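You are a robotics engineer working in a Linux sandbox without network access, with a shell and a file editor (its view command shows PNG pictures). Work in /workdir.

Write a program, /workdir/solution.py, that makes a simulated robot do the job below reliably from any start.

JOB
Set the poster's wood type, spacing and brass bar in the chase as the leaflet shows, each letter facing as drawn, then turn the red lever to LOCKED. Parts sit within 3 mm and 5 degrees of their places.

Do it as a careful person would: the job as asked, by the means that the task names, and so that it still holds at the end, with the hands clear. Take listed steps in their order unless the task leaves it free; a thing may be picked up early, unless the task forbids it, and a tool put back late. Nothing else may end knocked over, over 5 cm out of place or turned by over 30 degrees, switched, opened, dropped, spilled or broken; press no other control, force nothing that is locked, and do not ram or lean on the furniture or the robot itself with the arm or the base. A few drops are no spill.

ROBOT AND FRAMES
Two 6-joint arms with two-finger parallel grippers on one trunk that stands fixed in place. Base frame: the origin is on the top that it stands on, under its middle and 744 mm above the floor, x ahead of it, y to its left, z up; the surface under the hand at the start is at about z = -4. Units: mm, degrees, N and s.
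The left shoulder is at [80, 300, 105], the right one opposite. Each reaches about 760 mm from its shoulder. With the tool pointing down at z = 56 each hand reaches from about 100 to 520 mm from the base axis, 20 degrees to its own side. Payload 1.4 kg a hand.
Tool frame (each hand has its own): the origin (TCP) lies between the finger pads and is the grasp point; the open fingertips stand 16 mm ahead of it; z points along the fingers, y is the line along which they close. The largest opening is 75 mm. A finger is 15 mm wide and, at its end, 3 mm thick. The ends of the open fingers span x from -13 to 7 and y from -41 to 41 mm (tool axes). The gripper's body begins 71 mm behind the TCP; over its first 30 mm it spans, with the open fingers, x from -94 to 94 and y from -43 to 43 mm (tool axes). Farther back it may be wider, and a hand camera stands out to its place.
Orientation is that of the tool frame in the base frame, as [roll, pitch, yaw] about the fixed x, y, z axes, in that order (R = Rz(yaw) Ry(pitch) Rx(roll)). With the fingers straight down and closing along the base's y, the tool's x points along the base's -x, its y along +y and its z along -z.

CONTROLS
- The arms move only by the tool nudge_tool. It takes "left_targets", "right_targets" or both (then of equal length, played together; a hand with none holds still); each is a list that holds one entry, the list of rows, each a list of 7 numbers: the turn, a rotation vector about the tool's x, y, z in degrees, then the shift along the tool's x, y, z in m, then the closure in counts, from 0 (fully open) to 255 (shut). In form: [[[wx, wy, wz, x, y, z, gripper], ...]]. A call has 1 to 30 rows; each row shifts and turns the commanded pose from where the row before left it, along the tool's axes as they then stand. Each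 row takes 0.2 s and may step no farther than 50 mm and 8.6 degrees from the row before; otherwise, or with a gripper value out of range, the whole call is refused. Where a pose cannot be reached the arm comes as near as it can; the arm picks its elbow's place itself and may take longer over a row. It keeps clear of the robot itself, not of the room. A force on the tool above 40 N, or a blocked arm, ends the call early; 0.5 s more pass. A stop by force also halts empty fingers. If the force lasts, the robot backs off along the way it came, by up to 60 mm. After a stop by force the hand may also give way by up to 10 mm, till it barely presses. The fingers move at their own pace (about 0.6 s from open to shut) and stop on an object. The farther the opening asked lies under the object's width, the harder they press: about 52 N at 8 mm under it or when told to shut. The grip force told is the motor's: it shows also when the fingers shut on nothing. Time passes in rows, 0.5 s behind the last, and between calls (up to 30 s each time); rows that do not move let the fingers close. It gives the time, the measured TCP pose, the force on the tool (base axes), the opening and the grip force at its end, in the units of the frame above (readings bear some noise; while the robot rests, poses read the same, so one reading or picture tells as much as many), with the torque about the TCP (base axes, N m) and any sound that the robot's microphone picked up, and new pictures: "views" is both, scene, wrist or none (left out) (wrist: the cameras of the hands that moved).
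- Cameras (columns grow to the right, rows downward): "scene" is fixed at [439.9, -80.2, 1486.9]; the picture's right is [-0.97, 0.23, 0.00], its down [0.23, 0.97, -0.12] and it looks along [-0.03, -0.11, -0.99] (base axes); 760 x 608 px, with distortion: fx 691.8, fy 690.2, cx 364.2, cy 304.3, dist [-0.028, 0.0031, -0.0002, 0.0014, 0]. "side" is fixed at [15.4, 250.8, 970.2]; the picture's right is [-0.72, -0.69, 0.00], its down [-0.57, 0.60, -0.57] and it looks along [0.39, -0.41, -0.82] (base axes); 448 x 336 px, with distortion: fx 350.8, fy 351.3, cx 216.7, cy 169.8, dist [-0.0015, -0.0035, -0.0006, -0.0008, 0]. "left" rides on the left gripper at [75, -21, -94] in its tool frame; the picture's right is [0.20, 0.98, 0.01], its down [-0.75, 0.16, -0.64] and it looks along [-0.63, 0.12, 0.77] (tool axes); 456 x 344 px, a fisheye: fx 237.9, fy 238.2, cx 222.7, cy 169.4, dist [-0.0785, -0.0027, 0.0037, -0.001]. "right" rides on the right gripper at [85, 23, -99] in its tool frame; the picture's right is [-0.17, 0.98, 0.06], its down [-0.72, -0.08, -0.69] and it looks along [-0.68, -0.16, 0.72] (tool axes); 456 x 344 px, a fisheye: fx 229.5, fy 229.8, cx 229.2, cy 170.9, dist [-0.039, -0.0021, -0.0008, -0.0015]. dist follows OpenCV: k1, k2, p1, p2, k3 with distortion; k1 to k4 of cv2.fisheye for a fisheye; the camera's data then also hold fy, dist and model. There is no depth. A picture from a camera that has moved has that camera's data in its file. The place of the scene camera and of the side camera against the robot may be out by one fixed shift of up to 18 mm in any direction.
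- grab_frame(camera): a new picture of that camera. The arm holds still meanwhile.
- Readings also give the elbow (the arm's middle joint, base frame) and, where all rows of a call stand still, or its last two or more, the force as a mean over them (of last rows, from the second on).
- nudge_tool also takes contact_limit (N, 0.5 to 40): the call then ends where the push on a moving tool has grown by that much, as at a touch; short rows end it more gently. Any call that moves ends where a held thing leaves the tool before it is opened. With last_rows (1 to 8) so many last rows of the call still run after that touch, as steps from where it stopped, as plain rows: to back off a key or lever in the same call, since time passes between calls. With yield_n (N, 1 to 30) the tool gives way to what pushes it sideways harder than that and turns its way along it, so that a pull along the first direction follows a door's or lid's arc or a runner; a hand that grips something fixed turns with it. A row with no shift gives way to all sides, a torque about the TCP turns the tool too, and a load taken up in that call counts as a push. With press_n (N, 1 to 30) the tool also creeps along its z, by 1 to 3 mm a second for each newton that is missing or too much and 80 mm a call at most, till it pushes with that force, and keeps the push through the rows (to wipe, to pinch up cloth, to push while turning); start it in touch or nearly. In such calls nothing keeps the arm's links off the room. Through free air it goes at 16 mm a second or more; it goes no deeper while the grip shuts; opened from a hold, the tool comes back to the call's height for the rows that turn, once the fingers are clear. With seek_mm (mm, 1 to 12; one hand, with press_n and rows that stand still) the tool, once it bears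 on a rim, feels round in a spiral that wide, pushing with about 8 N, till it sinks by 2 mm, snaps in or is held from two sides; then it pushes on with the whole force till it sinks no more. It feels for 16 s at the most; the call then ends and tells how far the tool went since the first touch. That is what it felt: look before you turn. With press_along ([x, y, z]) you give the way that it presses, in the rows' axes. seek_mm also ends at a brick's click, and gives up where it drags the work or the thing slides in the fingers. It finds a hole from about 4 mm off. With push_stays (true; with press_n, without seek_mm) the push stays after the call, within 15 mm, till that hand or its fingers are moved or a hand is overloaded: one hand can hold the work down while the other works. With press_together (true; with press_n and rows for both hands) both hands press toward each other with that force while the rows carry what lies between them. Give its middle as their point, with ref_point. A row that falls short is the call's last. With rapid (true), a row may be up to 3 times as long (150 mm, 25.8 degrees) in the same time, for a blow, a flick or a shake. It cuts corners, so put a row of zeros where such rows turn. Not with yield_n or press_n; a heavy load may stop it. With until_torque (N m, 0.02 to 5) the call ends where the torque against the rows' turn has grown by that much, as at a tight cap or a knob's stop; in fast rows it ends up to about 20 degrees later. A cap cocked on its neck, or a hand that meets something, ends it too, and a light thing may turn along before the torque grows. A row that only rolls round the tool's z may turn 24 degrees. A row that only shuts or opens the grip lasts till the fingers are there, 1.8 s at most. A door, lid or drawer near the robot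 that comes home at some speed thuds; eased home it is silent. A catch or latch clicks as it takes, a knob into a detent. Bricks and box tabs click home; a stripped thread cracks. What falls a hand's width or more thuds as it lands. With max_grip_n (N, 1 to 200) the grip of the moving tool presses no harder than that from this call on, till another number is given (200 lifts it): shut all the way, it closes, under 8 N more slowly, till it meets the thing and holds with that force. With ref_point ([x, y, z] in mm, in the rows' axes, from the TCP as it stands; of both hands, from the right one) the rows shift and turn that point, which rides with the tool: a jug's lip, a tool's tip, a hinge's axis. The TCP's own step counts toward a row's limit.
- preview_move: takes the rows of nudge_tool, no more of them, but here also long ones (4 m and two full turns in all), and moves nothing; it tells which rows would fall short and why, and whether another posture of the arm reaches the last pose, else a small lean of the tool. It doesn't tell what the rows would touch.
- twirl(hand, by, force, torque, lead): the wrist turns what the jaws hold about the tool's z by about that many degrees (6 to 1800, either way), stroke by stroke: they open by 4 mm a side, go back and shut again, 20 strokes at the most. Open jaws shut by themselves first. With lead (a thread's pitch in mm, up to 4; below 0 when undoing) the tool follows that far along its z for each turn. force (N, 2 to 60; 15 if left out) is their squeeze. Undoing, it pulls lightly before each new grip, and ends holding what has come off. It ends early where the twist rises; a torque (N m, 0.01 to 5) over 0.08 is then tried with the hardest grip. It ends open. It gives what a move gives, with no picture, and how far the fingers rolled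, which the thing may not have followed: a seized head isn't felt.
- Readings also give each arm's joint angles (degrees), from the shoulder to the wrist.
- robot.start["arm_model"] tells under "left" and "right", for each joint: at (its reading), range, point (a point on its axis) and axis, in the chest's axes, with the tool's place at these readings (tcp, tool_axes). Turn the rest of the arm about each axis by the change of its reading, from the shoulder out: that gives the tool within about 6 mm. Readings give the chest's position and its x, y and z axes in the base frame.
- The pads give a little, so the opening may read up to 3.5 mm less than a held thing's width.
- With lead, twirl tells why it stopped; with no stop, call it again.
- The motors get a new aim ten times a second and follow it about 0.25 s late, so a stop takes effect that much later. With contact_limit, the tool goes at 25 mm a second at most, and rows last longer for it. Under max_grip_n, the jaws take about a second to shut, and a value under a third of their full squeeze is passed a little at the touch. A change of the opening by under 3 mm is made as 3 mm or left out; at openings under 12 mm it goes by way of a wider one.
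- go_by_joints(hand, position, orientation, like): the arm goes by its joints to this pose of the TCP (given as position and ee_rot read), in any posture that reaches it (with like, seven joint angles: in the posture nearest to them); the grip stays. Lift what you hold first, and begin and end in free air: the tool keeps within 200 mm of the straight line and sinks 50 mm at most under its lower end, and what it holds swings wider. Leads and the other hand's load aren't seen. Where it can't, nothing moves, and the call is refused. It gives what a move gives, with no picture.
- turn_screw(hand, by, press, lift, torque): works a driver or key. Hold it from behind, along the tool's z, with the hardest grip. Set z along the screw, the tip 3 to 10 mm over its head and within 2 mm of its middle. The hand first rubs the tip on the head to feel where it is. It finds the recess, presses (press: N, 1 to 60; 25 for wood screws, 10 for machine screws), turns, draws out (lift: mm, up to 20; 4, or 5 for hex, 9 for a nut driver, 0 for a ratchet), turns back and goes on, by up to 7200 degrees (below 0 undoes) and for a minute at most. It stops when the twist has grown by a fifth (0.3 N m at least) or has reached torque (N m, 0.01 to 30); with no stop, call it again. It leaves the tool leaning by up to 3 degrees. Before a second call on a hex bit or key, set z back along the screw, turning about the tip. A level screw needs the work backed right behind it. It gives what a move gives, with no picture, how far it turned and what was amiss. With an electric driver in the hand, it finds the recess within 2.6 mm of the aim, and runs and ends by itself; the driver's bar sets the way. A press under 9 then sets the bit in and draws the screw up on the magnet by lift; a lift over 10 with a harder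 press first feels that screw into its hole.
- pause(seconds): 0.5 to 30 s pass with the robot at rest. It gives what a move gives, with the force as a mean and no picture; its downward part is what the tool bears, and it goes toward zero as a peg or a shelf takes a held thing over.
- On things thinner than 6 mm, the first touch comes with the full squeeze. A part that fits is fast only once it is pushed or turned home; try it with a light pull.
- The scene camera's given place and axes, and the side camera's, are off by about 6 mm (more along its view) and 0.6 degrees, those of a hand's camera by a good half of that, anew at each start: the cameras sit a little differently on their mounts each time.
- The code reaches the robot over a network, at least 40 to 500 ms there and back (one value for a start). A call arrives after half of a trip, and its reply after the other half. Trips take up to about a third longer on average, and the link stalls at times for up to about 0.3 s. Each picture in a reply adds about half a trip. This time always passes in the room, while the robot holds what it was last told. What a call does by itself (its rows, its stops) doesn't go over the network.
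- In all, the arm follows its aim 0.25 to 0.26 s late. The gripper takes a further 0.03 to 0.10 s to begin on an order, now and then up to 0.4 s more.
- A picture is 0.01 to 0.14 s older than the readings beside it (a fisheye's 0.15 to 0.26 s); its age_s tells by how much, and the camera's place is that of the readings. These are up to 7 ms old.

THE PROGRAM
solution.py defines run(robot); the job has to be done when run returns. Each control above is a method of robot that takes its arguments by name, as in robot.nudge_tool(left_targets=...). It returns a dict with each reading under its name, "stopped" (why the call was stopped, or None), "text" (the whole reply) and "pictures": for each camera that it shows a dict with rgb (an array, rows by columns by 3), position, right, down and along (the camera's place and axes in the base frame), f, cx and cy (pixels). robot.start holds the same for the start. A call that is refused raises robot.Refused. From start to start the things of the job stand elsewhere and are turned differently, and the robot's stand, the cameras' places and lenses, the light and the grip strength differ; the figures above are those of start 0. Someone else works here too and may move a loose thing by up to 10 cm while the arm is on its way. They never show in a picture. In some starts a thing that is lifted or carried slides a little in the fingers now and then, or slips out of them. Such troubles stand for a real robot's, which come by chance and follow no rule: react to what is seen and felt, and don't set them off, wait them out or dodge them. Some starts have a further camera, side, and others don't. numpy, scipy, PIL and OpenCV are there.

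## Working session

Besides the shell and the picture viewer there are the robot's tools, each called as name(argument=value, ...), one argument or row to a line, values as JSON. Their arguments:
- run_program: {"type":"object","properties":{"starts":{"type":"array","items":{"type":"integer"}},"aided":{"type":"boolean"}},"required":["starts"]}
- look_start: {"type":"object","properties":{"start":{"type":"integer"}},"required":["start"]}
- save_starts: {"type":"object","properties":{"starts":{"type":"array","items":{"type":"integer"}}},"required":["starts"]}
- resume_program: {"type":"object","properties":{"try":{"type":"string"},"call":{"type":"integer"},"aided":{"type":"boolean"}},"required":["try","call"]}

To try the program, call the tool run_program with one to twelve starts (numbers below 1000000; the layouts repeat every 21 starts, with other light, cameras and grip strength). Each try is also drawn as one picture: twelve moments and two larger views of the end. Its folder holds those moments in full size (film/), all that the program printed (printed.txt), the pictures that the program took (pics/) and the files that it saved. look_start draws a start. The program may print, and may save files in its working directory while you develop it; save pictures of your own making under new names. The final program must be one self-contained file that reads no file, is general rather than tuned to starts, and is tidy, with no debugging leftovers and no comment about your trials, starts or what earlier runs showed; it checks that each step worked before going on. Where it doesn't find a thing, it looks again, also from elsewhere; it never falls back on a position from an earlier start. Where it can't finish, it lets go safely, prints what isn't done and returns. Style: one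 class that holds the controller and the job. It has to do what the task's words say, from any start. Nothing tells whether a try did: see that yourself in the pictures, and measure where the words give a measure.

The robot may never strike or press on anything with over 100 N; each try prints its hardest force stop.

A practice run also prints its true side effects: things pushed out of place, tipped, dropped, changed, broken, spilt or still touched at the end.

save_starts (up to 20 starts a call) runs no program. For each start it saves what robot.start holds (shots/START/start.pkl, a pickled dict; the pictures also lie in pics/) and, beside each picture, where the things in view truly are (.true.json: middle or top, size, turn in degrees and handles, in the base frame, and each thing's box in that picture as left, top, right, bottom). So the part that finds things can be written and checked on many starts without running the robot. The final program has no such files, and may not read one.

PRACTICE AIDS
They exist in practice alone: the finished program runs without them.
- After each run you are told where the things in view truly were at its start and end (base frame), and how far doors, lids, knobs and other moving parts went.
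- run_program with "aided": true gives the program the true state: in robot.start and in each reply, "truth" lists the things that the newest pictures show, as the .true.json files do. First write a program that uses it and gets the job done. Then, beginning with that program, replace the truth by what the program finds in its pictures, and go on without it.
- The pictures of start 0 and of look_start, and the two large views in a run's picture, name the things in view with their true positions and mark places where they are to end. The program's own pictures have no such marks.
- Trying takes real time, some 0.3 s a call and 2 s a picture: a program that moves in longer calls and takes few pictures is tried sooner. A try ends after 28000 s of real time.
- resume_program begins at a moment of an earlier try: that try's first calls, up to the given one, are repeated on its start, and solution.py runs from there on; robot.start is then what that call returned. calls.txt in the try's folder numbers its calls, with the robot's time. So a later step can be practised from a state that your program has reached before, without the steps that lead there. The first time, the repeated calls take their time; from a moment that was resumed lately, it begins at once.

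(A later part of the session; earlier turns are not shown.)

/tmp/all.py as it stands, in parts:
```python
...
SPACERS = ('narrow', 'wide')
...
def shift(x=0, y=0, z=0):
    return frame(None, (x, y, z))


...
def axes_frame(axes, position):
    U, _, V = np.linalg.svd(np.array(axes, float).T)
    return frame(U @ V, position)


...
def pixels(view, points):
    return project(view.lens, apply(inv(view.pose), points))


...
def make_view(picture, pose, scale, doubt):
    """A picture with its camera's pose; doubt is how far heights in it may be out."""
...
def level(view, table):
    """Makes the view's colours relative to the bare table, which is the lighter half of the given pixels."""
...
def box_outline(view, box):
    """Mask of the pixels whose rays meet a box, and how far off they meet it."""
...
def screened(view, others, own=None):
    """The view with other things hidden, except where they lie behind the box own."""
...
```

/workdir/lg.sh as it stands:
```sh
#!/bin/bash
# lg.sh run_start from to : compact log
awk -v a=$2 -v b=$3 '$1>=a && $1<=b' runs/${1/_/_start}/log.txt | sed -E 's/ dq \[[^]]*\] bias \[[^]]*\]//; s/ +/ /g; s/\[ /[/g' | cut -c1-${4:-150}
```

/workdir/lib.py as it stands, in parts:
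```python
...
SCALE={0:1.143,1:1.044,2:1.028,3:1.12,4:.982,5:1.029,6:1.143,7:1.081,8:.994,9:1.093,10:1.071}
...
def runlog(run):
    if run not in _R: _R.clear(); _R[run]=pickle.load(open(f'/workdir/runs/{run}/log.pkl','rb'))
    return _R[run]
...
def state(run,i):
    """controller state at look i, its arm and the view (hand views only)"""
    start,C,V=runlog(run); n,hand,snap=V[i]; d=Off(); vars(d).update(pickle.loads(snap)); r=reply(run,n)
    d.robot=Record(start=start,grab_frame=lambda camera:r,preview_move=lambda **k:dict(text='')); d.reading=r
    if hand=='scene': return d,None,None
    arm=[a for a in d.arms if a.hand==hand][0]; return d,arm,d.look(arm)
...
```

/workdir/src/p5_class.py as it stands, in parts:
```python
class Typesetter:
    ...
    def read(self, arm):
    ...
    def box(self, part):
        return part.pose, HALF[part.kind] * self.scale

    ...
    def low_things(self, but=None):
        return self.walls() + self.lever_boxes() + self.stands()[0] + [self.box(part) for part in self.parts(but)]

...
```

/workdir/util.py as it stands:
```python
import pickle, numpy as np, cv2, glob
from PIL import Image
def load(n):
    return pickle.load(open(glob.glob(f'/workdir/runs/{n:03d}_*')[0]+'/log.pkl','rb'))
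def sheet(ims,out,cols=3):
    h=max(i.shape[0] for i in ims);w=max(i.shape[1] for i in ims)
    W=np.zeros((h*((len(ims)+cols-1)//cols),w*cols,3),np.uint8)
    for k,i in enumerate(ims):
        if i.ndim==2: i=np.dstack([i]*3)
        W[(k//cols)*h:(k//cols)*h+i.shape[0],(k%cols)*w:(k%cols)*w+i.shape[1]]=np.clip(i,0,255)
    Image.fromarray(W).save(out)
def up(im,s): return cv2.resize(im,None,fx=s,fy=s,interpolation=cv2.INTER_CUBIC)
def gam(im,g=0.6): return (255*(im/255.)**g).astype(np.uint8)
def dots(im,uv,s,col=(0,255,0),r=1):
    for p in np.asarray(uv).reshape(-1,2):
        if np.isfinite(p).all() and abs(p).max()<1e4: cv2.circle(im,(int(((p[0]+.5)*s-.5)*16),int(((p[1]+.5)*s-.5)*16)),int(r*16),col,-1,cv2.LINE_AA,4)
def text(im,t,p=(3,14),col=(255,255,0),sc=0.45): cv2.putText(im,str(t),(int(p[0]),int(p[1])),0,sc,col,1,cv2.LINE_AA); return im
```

```bash
cd /workdir && cat vw.py lib.py; ./lg.sh 015_10 50 66 220 | grep -v " mv "; ./lg.sh 015_22 400 420 220 | grep -v " mv "
```

```text
from lib import *
import sys
ims=[]
for a in sys.argv[1:]:
    if '_' in a: run=a.replace('_','_start'); V=runlog(run)[2]; continue
    i=min(range(len(V)),key=lambda k:abs(V[k][0]-int(a))); d,arm,v=state(run,i)
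    if arm is None:
        v=d.overhead(rescaled(d.scene,d.scale)); d2=state(run,min(i+1,len(V)-1))[0]; ims.append(show(v,d2.parts())); continue
    if norm(d.tool(arm)[:2,3])<130: d.sight_chase(arm,v)
    ps=d.parts()+([Record(kind=arm.load.kind,pose=d.tool(arm)@arm.load.seat)] if arm.load else [])
    ps=[p for p in ps if norm((p.pose-d.tool(arm))[:2,3])<90]
    ims.append(text(show(v,ps,hid=False)[20:250,80:380].copy(),V[i][0]))
sheet(ims,'v/a.png',min(4,len(ims)))
import glob
_s=''.join(open(_f).read() for _f in sorted(glob.glob('/workdir/src/p*.py'))); open('/tmp/all.py','w').write(_s); exec(compile(_s,'/tmp/all.py','exec')); say=print
from util import load,sheet,up,gam,dots,text,pickle
np.set_printoptions(suppress=True,linewidth=200,precision=2)
SCALE={0:1.143,1:1.044,2:1.028,3:1.12,4:.982,5:1.029,6:1.143,7:1.081,8:.994,9:1.093,10:1.071}
DEBUG=[0]
def P(T): return '(%.1f %.1f %.1f y%.1f t%.1f)' % (*T[:3, 3], yaw_of(T) / DEG, np.arccos(min(abs(T[2, 2]), 1)) / DEG)
_R={}
def runlog(run):
    if run not in _R: _R.clear(); _R[run]=pickle.load(open(f'/workdir/runs/{run}/log.pkl','rb'))
    return _R[run]
def reply(run,n):
    out=dict(runlog(run)[1][n-1][2]); out['pictures']={k:{**p,'rgb':cv2.imdecode(p['rgb'],1)} for k,p in out.get('pictures',{}).items()}; return out
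class Off(Typesetter):
    def __init__(s): pass
    def follow(s,*a,**k): pass
    def send(s,*a,**k): pass
    def park(s,*a,**k): pass
def state(run,i):
    """controller state at look i, its arm and the view (hand views only)"""
    start,C,V=runlog(run); n,hand,snap=V[i]; d=Off(); vars(d).update(pickle.loads(snap)); r=reply(run,n)
    d.robot=Record(start=start,grab_frame=lambda camera:r,preview_move=lambda **k:dict(text='')); d.reading=r
    if hand=='scene': return d,None,None
    arm=[a for a in d.arms if a.hand==hand][0]; return d,arm,d.look(arm)
def show(v,parts=(),s=1,hid=True):
    im=np.clip(v.image*190,0,255).astype(np.uint8)
    if hid: im[v.hidden]=im[v.hidden]*[.6,.8,.6]+[0,30,0]
    im=up(im,s) if s!=1 else im
    for p in parts:
        c=box_corners((p.pose,HALF[p.kind]*v.scale)); uv=(pixels(v,dense(c[4:],6))+.5)*s-.5
        cv2.polylines(im,[(uv*16).astype(np.int32)],True,(0,0,255),1,cv2.LINE_AA,4); text(im,p.kind[:3],uv.max(0),(255,0,0))
    return im
51 look 14 right
51 edges finger_edges 65 0.74 [-0.36 -0.71 -0.08] [-0.16 0.04 -0.03]
51 edges chase_edges 203 0.86 [0.57 -0.1 -0.2 ] [-0.23 -0.2 -0.08]
51 cal right 7 [8.53 4.01 -5.79] [-0.33 -0.88 0.99 0.08 -0.18 0.22 -1. 1.05 3.67 -0.05 -0.28 -0.15] 1.0677
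57 look 15 scene
57 take_in 19 gone new bar(125.0 241.2 2.0 y86.0 t0.3) P(51.4 -461.6 6.2 y-172.3 t0.4) reglet(-92.4 -309.6 2.0 y118.7 t1.0) reglet(-218.1 -134.1 2.0 y6.3 t1.6) Y(-208.4 -308.7 6.2 y-21.3 t0.6) F(112.6 381.4 6.2 y-41.2 t0
57 PLAN narrow (28.0 -251.7 2.0 y6.5 t0.1) ('left', 0, 0, 0, '0.0', array([0.5 , 0. , 13.85]), False) 0.3s t 139.7
61 look 16 left
61 refit narrow [-2.47 -1.25 1.22] [-0.07 -0.19 -0.23] mis 0.55 hue 1.74 shown 1.00 BAD
61 refit A [0.25 0.07 -0.68] [0.06 -1.11 -0.87] mis 0.03 hue 0.03 shown 1.00 ok
61 refit I [-0.4 -0.85 -2.63] [-1.51 -0.06 1.13] mis 0.02 hue 0.02 shown 0.99 ok
61 refit 9 [-1.1 -0.49 -1.11] [-0.59 1.14 1.03] mis 0.05 hue 0.03 shown 1.00 ok
61 take_in 18 gone new
61 TROUBLE the narrow is not where it was
62 PLAN narrow (-87.6 363.7 2.0 y93.3 t0.2) ('left', 0, 0, 0, '0.0', array([0.5 , 0. , 13.85]), False) 0.1s t 180.7
65 look 17 left
65 refit narrow [1.77 0.61 4.36] [-0.02 -0.01 0.52] mis 0.37 hue 1.11 shown 1.00 BAD
65 take_in 17 gone new
65 TROUBLE the narrow is not where it was
402 DOWN R [-0.73 2.18 -4.06] [0.58 -0.07 -0.06]
406 look 59 right
406 edges chase_edges 175 0.99 [-0.69 0.66 0.08] [0.1 0.28 0.13]
406 refit R [2.11 0.22 -0.77] [0.29 -0.81 1.14] mis 0.06 hue 0.26 shown 0.69 ok
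406 PLAN wide (-74.3 -438.9 1.9 y135.2 t0.4) ('right', 2, 0, 0, '0.0', array([0.5 , 0. , 13.89]), False) 0.1s t 752.9
409 look 60 right
409 refit wide [-0.7 5.95 2.23] [0.23 -0.25 -0.91] mis 0.51 hue 1.17 shown 1.00 BAD
409 refit reglet [3.31 3.46 6.03] [-0.06 -2.92 0.16] mis 0.02 hue 0.01 shown 1.00 ok
409 take_in 7 gone new
409 TROUBLE the wide is not where it was
415 look 61 scene
415 take_in 8 gone bar(-152.6 -275.9 1.9 y95.7 t1.2) reglet(-49.4 -360.6 1.9 y175.0 t1.5) Y(42.4 181.4 6.0 y-30.4 t0.5) A(-95.1 287.6 6.0 y22.2 t0.9) M(117.6 -215.0 6.0 y-66.3 t0.0) 9(-270.1 316.5 6.0 y-0.6 t0.8) new bar
415 PLAN wide (-74.3 -439.0 1.9 y134.9 t0.2) ('right', 2, 0, 0, '0.0', array([0.5 , 0. , 13.89]), False) 0.1s t 773.9
418 look 62 right
418 refit wide [-0.14 6.62 2.42] [-0.11 -0.2 -0.61] mis 0.39 hue 0.74 shown 1.00 BAD
418 take_in 8 gone new
418 INSPECT narrow (-89.7 -444.8 1.9 y43.4 t0.0) fix [0. 0. -13.62]
418 TROUBLE the wide does not lie as it seemed to
```

```bash
cd /workdir && python3 vw.py 015_10 61 65 015_22 409 418 015_5 432 441 015_6 477 015_22 70
```

```text
(no output)
```

View /workdir/v/a.png

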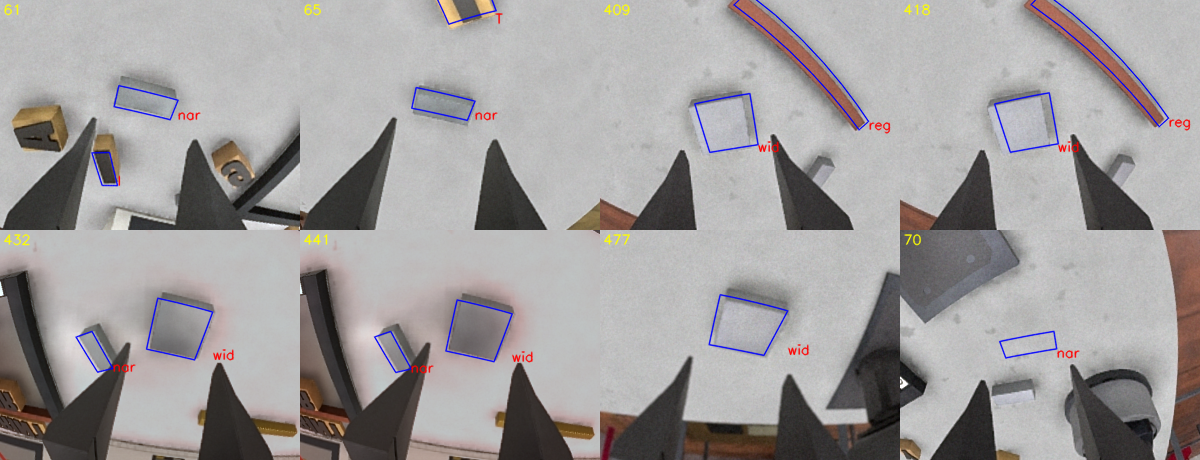

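```bash
cd /workdir && cat > f1.py <<'EOF'
# collect close views of spacers (first look after a PLAN of a spacer)
from lib import *
import re,glob
out=[]
for r in sorted(glob.glob('runs/01[1-9]_start*')):
    run=r[5:]
    try: L=open(r+'/log.txt').read().split('\n'); runlog(run)
    except Exception as e: continue
    want=None
    for l in L:
        m=re.match(r'\d+ PLAN (\w+) \(([-\d.]+) ([-\d.]+)',l)
        if m: want=(m.group(1),float(m.group(2)),float(m.group(3))) if m.group(1) in SPACERS and 'None' not in l else None
        m=re.match(r'(\d+) +look (\d+) (left|right)',l)
        if m and want:
            try: d,arm,v=state(run,int(m.group(2)))
            except Exception as e: print(run,e); want=None; continue
            ps=[p for p in d.loose if p.kind==want[0] and norm(p.pose[:2,3]-want[1:])<3]
            if ps: out.append((run,int(m.group(1)),int(m.group(2)),want))
            want=None
print(len(out)); pickle.dump(out,open('spacers.pkl','wb'))
for o in out: print(o)
EOF
python3 f1.py | tail -70; cat src/p2_edges.py
```

```text
('011_start1', 70, 16, ('narrow', -251.2, 101.4))
('011_start2', 59, 16, ('narrow', 111.9, -130.4))
('011_start5', 59, 16, ('narrow', 0.4, -147.0))
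('011_start5', 78, 19, ('narrow', -0.7, -150.7))
('011_start5', 97, 22, ('narrow', -0.1, -150.0))
('011_start5', 116, 25, ('narrow', 0.7, -149.6))
('011_start5', 135, 28, ('narrow', 0.8, -151.1))
('011_start5', 157, 31, ('narrow', 0.3, -150.2))
('012_start2', 59, 16, ('narrow', 111.8, -130.1))
('012_start2', 547, 61, ('wide', 28.8, -143.2))
('012_start2', 750, 77, ('narrow', -103.0, -262.7))
('012_start2', 772, 80, ('narrow', 0.7, -177.1))
('012_start2', 794, 83, ('narrow', 0.6, -175.9))
('012_start2', 814, 86, ('narrow', 0.3, -176.7))
('012_start2', 835, 89, ('narrow', -0.5, -173.3))
('012_start2', 854, 92, ('narrow', -2.5, -173.0))
('012_start3', 62, 16, ('narrow', -100.7, 347.8))
('012_start4', 60, 16, ('narrow', -163.4, -249.5))
('012_start5', 59, 16, ('narrow', 0.5, -147.0))
('013_start2', 59, 16, ('narrow', 111.6, -130.1))
('013_start2', 495, 58, ('wide', 28.7, -143.0))
('013_start2', 735, 74, ('narrow', -100.9, -259.1))
('013_start3', 62, 16, ('narrow', -100.9, 348.3))
('013_start3', 444, 60, ('wide', 97.4, 242.0))
('013_start3', 448, 61, ('wide', 97.4, 242.0))
('013_start3', 453, 62, ('wide', 97.4, 242.0))
('013_start3', 457, 63, ('wide', 97.4, 242.0))
('013_start3', 461, 64, ('wide', 97.4, 242.0))
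('013_start4', 59, 16, ('narrow', -163.5, -249.6))
('013_start5', 59, 16, ('narrow', 0.5, -147.1))
('013_start8', 59, 16, ('narrow', -150.5, -128.2))
('013_start8', 407, 53, ('wide', 48.8, 344.2))
('013_start8', 537, 66, ('narrow', -40.5, 389.3))
('013_start9', 59, 16, ('narrow', 118.5, -135.2))
('013_start9', 465, 60, ('wide', -23.8, -261.1))
('013_start9', 593, 73, ('narrow', -226.0, 113.2))
('015_start10', 61, 16, ('narrow', 28.0, -251.7))
('015_start10', 65, 17, ('narrow', -87.6, 363.7))
('015_start10', 75, 19, ('narrow', 27.8, -251.5))
('015_start10', 79, 20, ('narrow', -87.9, 363.8))
('015_start10', 89, 22, ('narrow', 27.9, -251.6))
('015_start10', 93, 23, ('narrow', -87.7, 363.7))
('015_start21', 59, 16, ('narrow', 143.8, 312.9))
('015_start21', 78, 18, ('narrow', -24.8, 274.3))
('015_start22', 70, 16, ('narrow', -251.2, 101.6))
('015_start22', 81, 18, ('narrow', -203.7, 148.2))
('015_start22', 409, 60, ('wide', -74.3, -438.9))
('015_start22', 418, 62, ('wide', -74.3, -439.0))
('015_start22', 462, 73, ('wide', -76.2, -432.6))
('015_start22', 472, 75, ('wide', -74.3, -439.0))
('015_start3', 62, 16, ('narrow', -100.8, 348.1))
('015_start3', 385, 57, ('wide', 98.3, 238.3))
('015_start3', 575, 71, ('narrow', -301.6, -252.6))
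('015_start4', 59, 16, ('narrow', -163.3, -249.4))
('015_start4', 492, 60, ('wide', -197.8, -327.8))
('015_start4', 600, 71, ('narrow', -217.5, 302.2))
('015_start5', 59, 16, ('narrow', 0.5, -147.0))
('015_start5', 432, 56, ('wide', -78.6, 226.8))
('015_start5', 441, 58, ('wide', -78.6, 226.8))
('015_start5', 450, 60, ('wide', -78.5, 226.7))
('015_start5', 459, 62, ('wide', -78.6, 226.9))
('015_start5', 751, 75, ('narrow', -50.7, 156.7))
('015_start6', 60, 16, ('narrow', -198.4, 30.8))
('015_start6', 477, 55, ('wide', -126.7, 398.2))
('015_start7', 57, 16, ('narrow', 17.9, 179.4))
('015_start7', 360, 54, ('wide', -139.2, -147.0))
('015_start7', 469, 65, ('narrow', 31.6, -282.3))
('015_start8', 59, 16, ('narrow', -150.3, -128.1))
('015_start8', 389, 51, ('wide', 48.7, 343.8))
('015_start8', 508, 62, ('narrow', -40.3, 389.0))
# ------------------------------------------------- dark edges: chase, fingers


def find_edges(view, T, P, along, outward, reach):
    """The dark-to-light edges near the projected points: pixels, normals, found, in sight."""
    u = project(view.lens, apply(T, P))
    t = project(view.lens, apply(T, P + 0.1 * along)) - u
    t /= norm(t, axis=1)[:, None] + 1e-12
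    n = np.c_[-t[:, 1], t[:, 0]]
    n *= np.sign((n * (project(view.lens, apply(T, P + 0.1 * outward)) - u)).sum(1))[:, None]
    s = np.arange(-reach - 4, reach + 4.01, 0.5)
    line = u[:, None] + n[:, None] * s[None, :, None]
    profile = sum(sample(view.gray, line + k * t[:, None]) for k in (-1, 0, 1)) / 3
    hidden = maximum_filter1d(sample(view.hidden.astype(np.float32), line, 1) > 0, 11, axis=1)
    slope = 2 * gaussian_filter1d(profile, 1.6, axis=1, order=1)
    score = np.where(hidden | (np.roll(profile, 6, axis=1) > 0.5), 0, slope)
    score[:, :7] = score[:, -7:] = 0
    i, row = np.clip(score.argmax(1), 1, len(s) - 2), np.arange(len(u))
    a, b, c = slope[row, i - 1], slope[row, i], slope[row, i + 1]
    offset = s[i] + 0.25 * (a - c) / np.minimum(a - 2 * b + c, -1e-9)
    in_sight = ~hidden[:, len(s) // 2]
    found = in_sight & (score[row, i] > 0.035) & (b >= a) & (b >= c)
    return u + n * np.where(found, offset + EDGE_BIAS, 0)[:, None], n, found, in_sight


def pose_jacobian(lens, T, P):
    """Pixels of a thing's points, and how they go with its shift and turn in its own axes."""
    Q = apply(T, P)
    u = project(lens, Q)
    A = np.stack([(project(lens, Q + 0.01 * T[:3, k]) - u) / 0.01 for k in range(3)], -1)
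    return u, np.concatenate([A, np.cross(P[:, None], A)], -1)


def fit_edges(view, camera, edges, sigma, reaches):
    """Refines a camera's pose against a dark thing; sigma is the doubt in it, in the camera's axes."""
    x, prior, to_camera = np.zeros(6), np.diag(1 / np.square(sigma)), inv(camera)
    for reach in reaches:
        P, along, outward = edges((camera @ inv(twist(x)))[:3, 3])
        P, along, outward = apply(to_camera, P), along @ camera[:3, :3], outward @ camera[:3, :3]
        seen, n, found, in_sight = find_edges(view, twist(x), P, along, outward, reach)
        for spread in (reach / 2, reach / 4, reach / 6, reach / 6):
            u, J = pose_jacobian(view.lens, twist(x), P)
            J, miss = np.einsum('ni,nij->nj', n, J), ((u - seen) * n).sum(1)
            weight = found / (spread ** 2 + miss ** 2)
            info = J.T @ (J * weight[:, None])
            x -= np.linalg.solve(info + prior, J.T @ (weight * miss) + prior @ x)
    hits = (found & (np.abs(miss) < 0.7)).sum()
    return Record(pose=camera @ inv(twist(x)), info=info, hits=hits, share=hits / max(in_sight.sum(), 1))


def chase_edges(eye):
    """Points on the inner and outer outline of the chase's frame as the eye sees it, in units."""
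    P, along, outward = [], [], []
    for side, outer in itertools.product(range(4), (0, 1)):
        n, t, sense = NORMALS[side], NORMALS[(side + 1) % 4], 2 * outer - 1
        away, length = np.roll(INNER + outer * WALL, side)
        face_shows = (eye @ n - away) * sense > 0
        for k in np.linspace(-0.9, 0.9, int(length / 2.5)):
            labelled = side == 2 and abs(k) > 0.22 and not face_shows
            if not labelled:
                P.append(n * away + t * length * k + [0, 0, WALL_FOOT * outer if face_shows else WALL_TOP])
                along.append(t)
                outward.append(n * sense)
    return np.array(P), np.array(along), np.array(outward)


def top_view(view, image, z, half, step, border=0):
    """The image as it lies on a level plane round the origin; rows run along x."""
    grid = np.stack(np.meshgrid(*[np.arange(-h, h + step / 2, step) for h in half], indexing='ij'), -1)
    return sample(image, pixels(view, at_height(grid, z)), border), grid


def find_chase(view, span, swing):
    """The camera's rough pose, in units, against the dark frame that fits best round the origin."""
    step, best = 4, (-1, None, None)
    gray = np.where(view.hidden, 0.6, np.minimum(view.gray, 0.8)).astype(np.float32)
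    gray, grid = top_view(view, gray, 10, (span + 160,) * 2, step, 0.6)
    within = (np.abs(grid).max(-1) <= span).astype(np.uint8)
    local = np.stack(np.meshgrid(*[np.arange(-50, 51) * step] * 2, indexing='ij'), -1)
    for scale, yaw in itertools.product(np.arange(0.85, 1.3, 0.04), np.arange(-swing, swing + 1, 3) * DEG):
        depth = (np.abs(local @ turn(z=yaw)[:2, :2]) / scale - INNER).max(-1)
        wall, bed, round_it = (depth > 0) & (depth < WALL), depth < -3, np.abs(depth - WALL - 9) < 6
        pattern = bed / bed.sum() / 2 + round_it / round_it.sum() / 2 - wall / wall.sum()
        _, score, _, (column, row) = cv2.minMaxLoc(cv2.filter2D(gray, -1, pattern), within)
        if score > best[0]:
            best = (score, shift(*grid[row, column], 10 - WALL_TOP * scale) @ turn(z=yaw), scale)
    return rescaled(inv(best[1]) @ view.pose, 1 / best[2])


def finger_edges(_eye):
    """Points on the outline of the fully open fingers as the hand's camera sees it."""
    lines = [((7.27, 1.98, 13.7), (7.29, 6.67, -12.77), np.linspace(0.08, 0.92, 10), (0, 1, 0)),
             ((7.29, 6.67, -12.77), (7.36, 18.79, -42), np.linspace(0.08, 0.85, 12), (0, 1, 0)),
             ((-1.9, -0.78, 15.53), (-15.61, -0.76, 0.39), np.linspace(0.25, 0.8, 4), (0, -1, 0)),
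             ((-15.61, -0.76, 0.39), (-56.81, 2, -45), np.linspace(0.05, 0.9, 16), (0, -1, 0)),
             ((7.27, 0, 13.7), (7.27, 1.98, 13.7), (0.3, 0.5), (0, 0, 1))]
    one = np.array([(a + t * np.subtract(b, a) + (0, WIDEST / 2, 0), np.subtract(b, a) / 10, outward)
                    for a, b, shares, outward in lines for t in shares])
    return np.concatenate([one, one * (1, -1, 1)]).transpose(1, 0, 2)


@functools.lru_cache(maxsize=64)
def finger_points(opening):
    """Points on the surface of each finger."""
    z = np.array([15.5, 12, 8, 4, 0, -4, -8, -13, -20, -30, -43, -57, -71])
    back, thick = (np.interp(-z, -FINGER[:, 0], FINGER[:, k]) for k in (1, 2))
    one = np.array([(x, opening / 2 + y, z[i]) for i in range(len(z))
                    for x in np.linspace(back[i], FINGER_FRONT, 4) for y in (0, thick[i])])
    return np.array([one, one * (1, -1, 1)])


@functools.lru_cache(maxsize=None)
def upright(tilt):
    """The tool's pose with its fingertips on the origin, pointing down and by tilt degrees ahead."""
    T = turn(y=np.pi - tilt * DEG)
    return shift(-apply(T, PAD)[0], 0, -apply(T, finger_points(0))[..., 2].min()) @ T


def clearance(points, boxes):
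    middle = points.reshape(-1, 3).mean(0)
    return min([50] + [box_distance(points, box).min() for box in boxes if box_distance(middle, box) < 150])


def finger_clearance(tool, opening, boxes):
    return clearance(apply(tool, np.vstack([*finger_points(opening), PALM])), boxes)
```

```bash
cd /workdir && cat > f2.py <<'EOF'
from lib import *
S=pickle.load(open('spacers.pkl','rb')); data=[]; seen=set()
for run,n,i,want in S:
    key=(run.split('start')[1],want[0],round(want[1]/10),round(want[2]/10))
    if key in seen: continue
    seen.add(key)
    d,arm,v=state(run,i)
    part=[p for p in d.loose if p.kind==want[0] and norm(p.pose[:2,3]-want[1:])<3][0]
    own=screened(v,d.low_things(part),d.box(part))
    data.append((run,n,own,part))
pickle.dump(data,open('spacer_views.pkl','wb')); print(len(data))
EOF
python3 f2.py; cat > f3.py <<'EOF'
from lib import *
ims=[]
for run,n,v,part in pickle.load(open('spacer_views.pkl','rb')):
    c=pixels(v,part.pose[:3,3][None])[0].astype(int); im=np.clip(v.image*190,0,255).astype(np.uint8)
    im=np.pad(im,((60,60),(60,60),(0,0)))[c[1]+10:c[1]+110,c[0]:c[0]+120]
    ims.append(text(up(np.clip((im.astype(int)-60)*1.5,0,255).astype(np.uint8),2),run[-7:].replace('start','').replace('tart','')+':%d'%n))
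sheet(ims,'v/a.png',7)
EOF
python3 f3.py
```

```text
38
```

View /workdir/v/a.png

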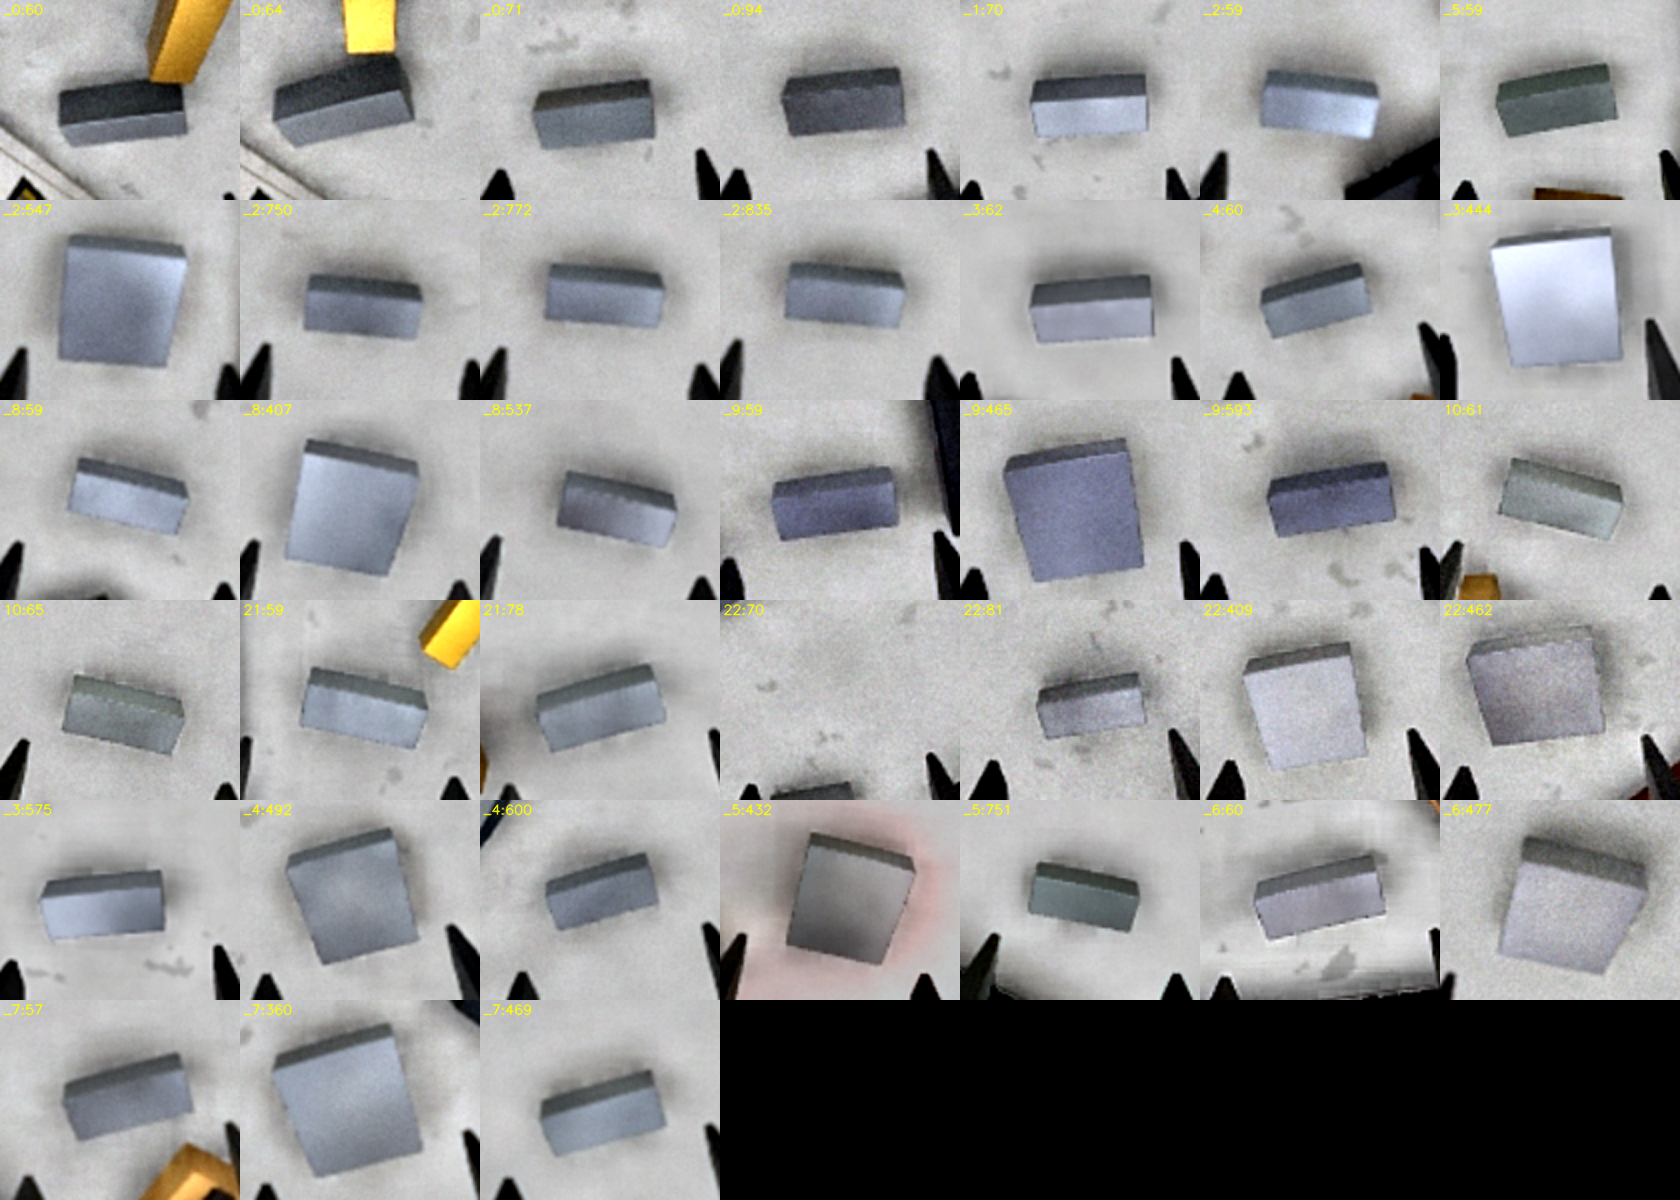

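save_starts(
  starts=[42,43,44,45,46,47,48,49,50,51,52,63,64,65,66,67,68,69,70,71],
)

```text
shots/42: start.pkl, pics/000_scene.true.json, pics/000_right.true.json, pics/000_left.true.json, pics/000_side.true.json
shots/43: start.pkl, pics/000_scene.true.json, pics/000_right.true.json, pics/000_left.true.json, pics/000_side.true.json
shots/44: start.pkl, pics/000_scene.true.json, pics/000_right.true.json, pics/000_left.true.json, pics/000_side.true.json
shots/45: start.pkl, pics/000_scene.true.json, pics/000_right.true.json, pics/000_left.true.json, pics/000_side.true.json
shots/46: start.pkl, pics/000_scene.true.json, pics/000_right.true.json, pics/000_left.true.json, pics/000_side.true.json
shots/47: start.pkl, pics/000_scene.true.json, pics/000_right.true.json, pics/000_left.true.json, pics/000_side.true.json
shots/48: start.pkl, pics/000_scene.true.json, pics/000_right.true.json, pics/000_left.true.json, pics/000_side.true.json
shots/49: start.pkl, pics/000_scene.true.json, pics/000_right.true.json, pics/000_left.true.json, pics/000_side.true.json
shots/50: start.pkl, pics/000_scene.true.json, pics/000_right.true.json, pics/000_left.true.json, pics/000_side.true.json
shots/51: start.pkl, pics/000_scene.true.json, pics/000_right.true.json, pics/000_left.true.json, pics/000_side.true.json
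shots/52: start.pkl, pics/000_scene.true.json, pics/000_right.true.json, pics/000_left.true.json, pics/000_side.true.json
shots/63: start.pkl, pics/000_scene.true.json, pics/000_right.true.json, pics/000_left.true.json, pics/000_side.true.json
shots/64: start.pkl, pics/000_scene.true.json, pics/000_right.true.json, pics/000_left.true.json, pics/000_side.true.json
shots/65: start.pkl, pics/000_scene.true.json, pics/000_right.true.json, pics/000_left.true.json, pics/000_side.true.json
shots/66: start.pkl, pics/000_scene.true.json, pics/000_right.true.json, pics/000_left.true.json, pics/000_side.true.json
shots/67: start.pkl, pics/000_scene.true.json, pics/000_right.true.json, pics/000_left.true.json, pics/000_side.true.json
shots/68: start.pkl, pics/000_scene.true.json, pics/000_right.true.json, pics/000_left.true.json, pics/000_side.true.json
shots/69: start.pkl, pics/000_scene.true.json, pics/000_right.true.json, pics/000_left.true.json, pics/000_side.true.json
shots/70: start.pkl, pics/000_scene.true.json, pics/000_right.true.json, pics/000_left.true.json, pics/000_side.true.json
shots/71: start.pkl, pics/000_scene.true.json, pics/000_right.true.json, pics/000_left.true.json, pics/000_side.true.json
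```

```bash
cd /workdir; ls shots; cat util.py; cat c9.py; cat src/p1_geometry.py | sed -n 1,199p | grep -A1 "^def " | grep -v "^--" | cut -c1-140
```

```text
0
1
10
2
21
22
23
24
25
26
27
28
29
3
30
31
4
42
43
44
45
46
47
48
49
5
50
51
52
6
63
64
65
66
67
68
69
7
70
71
8
9
import pickle, numpy as np, cv2, glob
from PIL import Image
def load(n):
    return pickle.load(open(glob.glob(f'/workdir/runs/{n:03d}_*')[0]+'/log.pkl','rb'))
def sheet(ims,out,cols=3):
    h=max(i.shape[0] for i in ims);w=max(i.shape[1] for i in ims)
    W=np.zeros((h*((len(ims)+cols-1)//cols),w*cols,3),np.uint8)
    for k,i in enumerate(ims):
        if i.ndim==2: i=np.dstack([i]*3)
        W[(k//cols)*h:(k//cols)*h+i.shape[0],(k%cols)*w:(k%cols)*w+i.shape[1]]=np.clip(i,0,255)
    Image.fromarray(W).save(out)
def up(im,s): return cv2.resize(im,None,fx=s,fy=s,interpolation=cv2.INTER_CUBIC)
def gam(im,g=0.6): return (255*(im/255.)**g).astype(np.uint8)
def dots(im,uv,s,col=(0,255,0),r=1):
    for p in np.asarray(uv).reshape(-1,2):
        if np.isfinite(p).all() and abs(p).max()<1e4: cv2.circle(im,(int(((p[0]+.5)*s-.5)*16),int(((p[1]+.5)*s-.5)*16)),int(r*16),col,-1,cv2.LINE_AA,4)
def text(im,t,p=(3,14),col=(255,255,0),sc=0.45): cv2.putText(im,str(t),(int(p[0]),int(p[1])),0,sc,col,1,cv2.LINE_AA); return im
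from lib import *
import time,sys
from multiprocessing import Pool
cv2.setNumThreads(1)
R=pickle.load(open('det.pkl','rb')); S={x[0]:x[3] for x in pickle.load(open('scenes.pkl','rb')) if x[3] is not None}
def scenario(r):
    s,v,Ps,D,t,truth=r; Ps=[p[0] for p in Ps]; n=[0]
    def pv(**k): n[0]+=1; return dict(text='')
    d=Typesetter(Record(start=S[s],preview_move=pv)); d.n=n; d.scale=SCALE[s%21]
    C=v.robot@inv(v.pose); C=shift(*C[:2,3])@turn(z=yaw_of(C))
    off=np.median([min((np.array(t['centre'][:2])-(C@p.pose)[:2,3] for p in Ps),key=norm) for t in truth],0); C=shift(*off,truth[0]['foot_top_z'][0]+5)@C
    for a in d.arms: a.base=inv(C); a.q=a.goal=FOLDED-(120*DEG,0,0,0,0,0); a.parked=True
    v.hidden=v.hidden*False; d.cards=find_cards(v); d.table=apply(inv(C),at_height([(600,-720),(600,450),(-80,450),(-80,-720)] if C[1,3]<0 else [(600,-450),(600,720),(-80,720),(-80,-450)],0))[:,:2]
    d.loose=[Record(kind=p.kind,pose=shift(*p.pose[:2,3],(HALF[p.kind][2]-BED)*d.scale)@turn(z=yaw_of(p.pose)),failed=[]) for p in Ps]
    d.loose=[p for p in d.loose if clearance(p.pose[:3,3],d.stands()[0])>5 and (C@p.pose)[0,3]>-50]; d.lay_out(); d.C=C; return d
def work(r):
    d=scenario(r); o='L%d '%(r[0]%21); t0=time.time(); left=list(d.loose)
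    for sl in d.slots:
        c=[p for p in left if p.kind==sl.kind]
        if not c: o+='?'+sl.kind+' '; sl.part=Record(kind=sl.kind,pose=sl.pose.copy()); continue
        p=c[0]; left=[x for x in left if x is not p]; pl=d.plan(p,sl)
        for k in range(3):
            if pl is None:
                dr=d.plan_drag(p)
                if not dr: break
                o+='drag%s%s%d/%d%s'%(p.kind[:3],dr[0].hand[0],dr[1].tilt,dr[1].skew,(dr[2]-p.pose)[:2,3].round()); p.pose=dr[2]; pl=d.plan(p,sl)
        if pl is None: o+='**%s%s** '%(p.kind,(d.C@p.pose)[:2,3].round())
        elif pl[2] is not None:
            o+='%s>%s%d/%d'%(p.kind[:3],pl[0].hand[0],pl[1].tilt,pl[1].skew); p.pose=pl[2]; pl=d.plan(p,sl); o+=' ' if pl and pl[2] is None else '!! '
        elif pl[1].cost>4: o+='%s:%s%d '%(p.kind[:3],pl[0].hand[0],pl[1].tilt)
        d.loose=left; p.pose=d.way_in(sl)[2].copy(); sl.part=p
        if sl.before: sl.before.part.pose=sl.before.pose.copy()
        if sl.last: p.pose=sl.pose.copy()
    return o+' pv %d %.0fs'%(d.n[0],time.time()-t0)
if __name__=='__main__':
    for o in Pool(2).imap(work,R): print(o)
def rot(vector):
    return cv2.Rodrigues(np.asarray(vector, float).reshape(3, 1))[0]
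def rotvec(R):
    return Rotation.from_matrix(R).as_rotvec()
def frame(R=None, p=(0, 0, 0)):
    T = np.eye(4)
def shift(x=0, y=0, z=0):
    return frame(None, (x, y, z))
def turn(x=0, y=0, z=0):
    return frame(rot((x, y, z)))
def twist(x):
    return frame(rot(x[3:6]), x[:3])
def inv(T):
    return frame(T[:3, :3].T, -T[:3, :3].T @ T[:3, 3])
def rescaled(T, factor):
    return frame(T[:3, :3], T[:3, 3] * factor)
def apply(T, points):
    return np.asarray(points, float) @ T[:3, :3].T + T[:3, 3]
def between(A, B):
    """The shift and the turn that lead from A to B, in A's axes."""
def wrap(angle, period=2 * np.pi):
    return (angle + period / 2) % period - period / 2
def yaw_of(T):
    return np.arctan2(-T[0, 1], T[1, 1])
def axes_frame(axes, position):
    U, _, V = np.linalg.svd(np.array(axes, float).T)
def at_height(xy, z):
    xy = np.asarray(xy, float)
def dense(ring, n):
    """A closed ring of points with each side cut into n."""
def box_distance(points, box):
    """Distance of points from a box (pose of its middle, half sizes); negative inside."""
def make_chain(start, hand):
    model = start['arm_model'][hand]
def links(chain, q):
    """The tool's pose, and a point and the axis of each joint."""
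def forward(chain, q):
    return links(chain, q)[0]
def in_range(chain, q, margin=0.005):
    return np.clip(q, chain.range[:, 0] + margin, chain.range[:, 1] - margin)
def inverse(chain, goal, seed=None):
    """Joint angles for a tool pose, near the seed or else with the elbow up; None if there are none."""
def project(lens, P):
    """Pixels of points given in the camera's frame."""
def distort(k, a, b):
    r2 = a * a + b * b
def rays(lens, uv):
    """Directions of pixels, in the camera's frame."""
def pixels(view, points):
    return project(view.lens, apply(inv(view.pose), points))
def on_plane(view, uv, z):
    """Where pixels meet the level plane at z; far away for those that look up."""
def sample(image, uv, border=0):
    uv = np.asarray(uv, np.float32)
def blur(image, sigma):
    return cv2.GaussianBlur(np.asarray(image, np.float32), (0, 0), sigma)
def disc(radius):
    return cv2.getStructuringElement(cv2.MORPH_ELLIPSE, (2 * int(radius) + 1,) * 2)
def grow(mask, radius):
    return cv2.dilate(mask.astype(np.uint8), disc(radius)) > 0
```

```bash
cd /workdir && cat > f4.py <<'EOF'
# scene views of saved starts with true spacer poses
from lib import *
import json,os
data=[];ims=[]
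for s in sorted(map(int,os.listdir('shots'))):
    st=pickle.load(open(f'shots/{s}/start.pkl','rb')); tr=json.load(open(f'shots/{s}/pics/000_scene.true.json'))
    if s==0: print(str(tr)[:600])
    tr=tr['things'] if isinstance(tr,dict) else tr
    p=st['pictures']['scene']; cam=axes_frame([p[k] for k in ('right','down','along')],p['position'])
    z=[t for t in tr if 'letter' in t['name']][0]['foot_top_z'][0]; sc=SCALE[s%21]
    v=make_view(p,shift(-330,0,-z)@cam,sc,0.5); level(v,box_outline(v,(np.eye(4),np.array([200,400,1])))[0])
    T=[]
    for t in tr:
        if 'spacing' in t['name']:
            b=t['box']; c=np.array([b[0]+b[2],b[1]+b[3]])/2
            T.append((t['name'].split()[0],c,t))
            c=c.astype(int); im=np.pad(np.clip((v.image*190-60)*1.5,0,255).astype(np.uint8),((30,30),(30,30),(0,0)))[c[1]+8:c[1]+52,c[0]+8:c[0]+52]
            ims.append(text(up(im,3),s))
    data.append((s,v,T))
pickle.dump(data,open('spacer_scenes.pkl','wb')); sheet(ims,'v/a.png',12)
EOF
python3 f4.py
```

```text
{'time_s': 0.0, 'things': [{'name': 'poster letter p', 'centre': [569.0, -585.0, 8.0], 'size': [29.0, 46.0, 25.0], 'yaw': -178.0, 'tilt': 0, 'foot_top_z': [-4.0, 21.0], 'box': [231, 156, 251, 181]}, {'name': 'poster letter r', 'centre': [349.0, 126.0, 8.0], 'size': [32.0, 46.0, 25.0], 'yaw': -49.0, 'tilt': 0, 'foot_top_z': [-4.0, 21.0], 'box': [405, 448, 430, 476]}, {'name': 'poster letter i', 'centre': [199.0, -48.0, 8.0], 'size': [16.0, 46.0, 25.0], 'yaw': 46.0, 'tilt': 0, 'foot_top_z': [-4.0, 21.0], 'box': [454, 356, 478, 373]}, {'name': 'poster letter n', 'centre': [587.0, -511.0, 8.0], 'sTraceback (most recent call last):
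  File "/workdir/f4.py", line 15, in <module>
    b=t['box']; c=np.array([b[0]+b[2],b[1]+b[3]])/2
      ~^^^^^^^
KeyError: 'box'
```

```bash
cd /workdir && sed -i "s/if 'spacing' in t\['name'\]:/if 'spacing' in t['name'] and 'box' in t:/; /if s==0: print/d" f4.py && python3 f4.py
```

```text
(no output)
```

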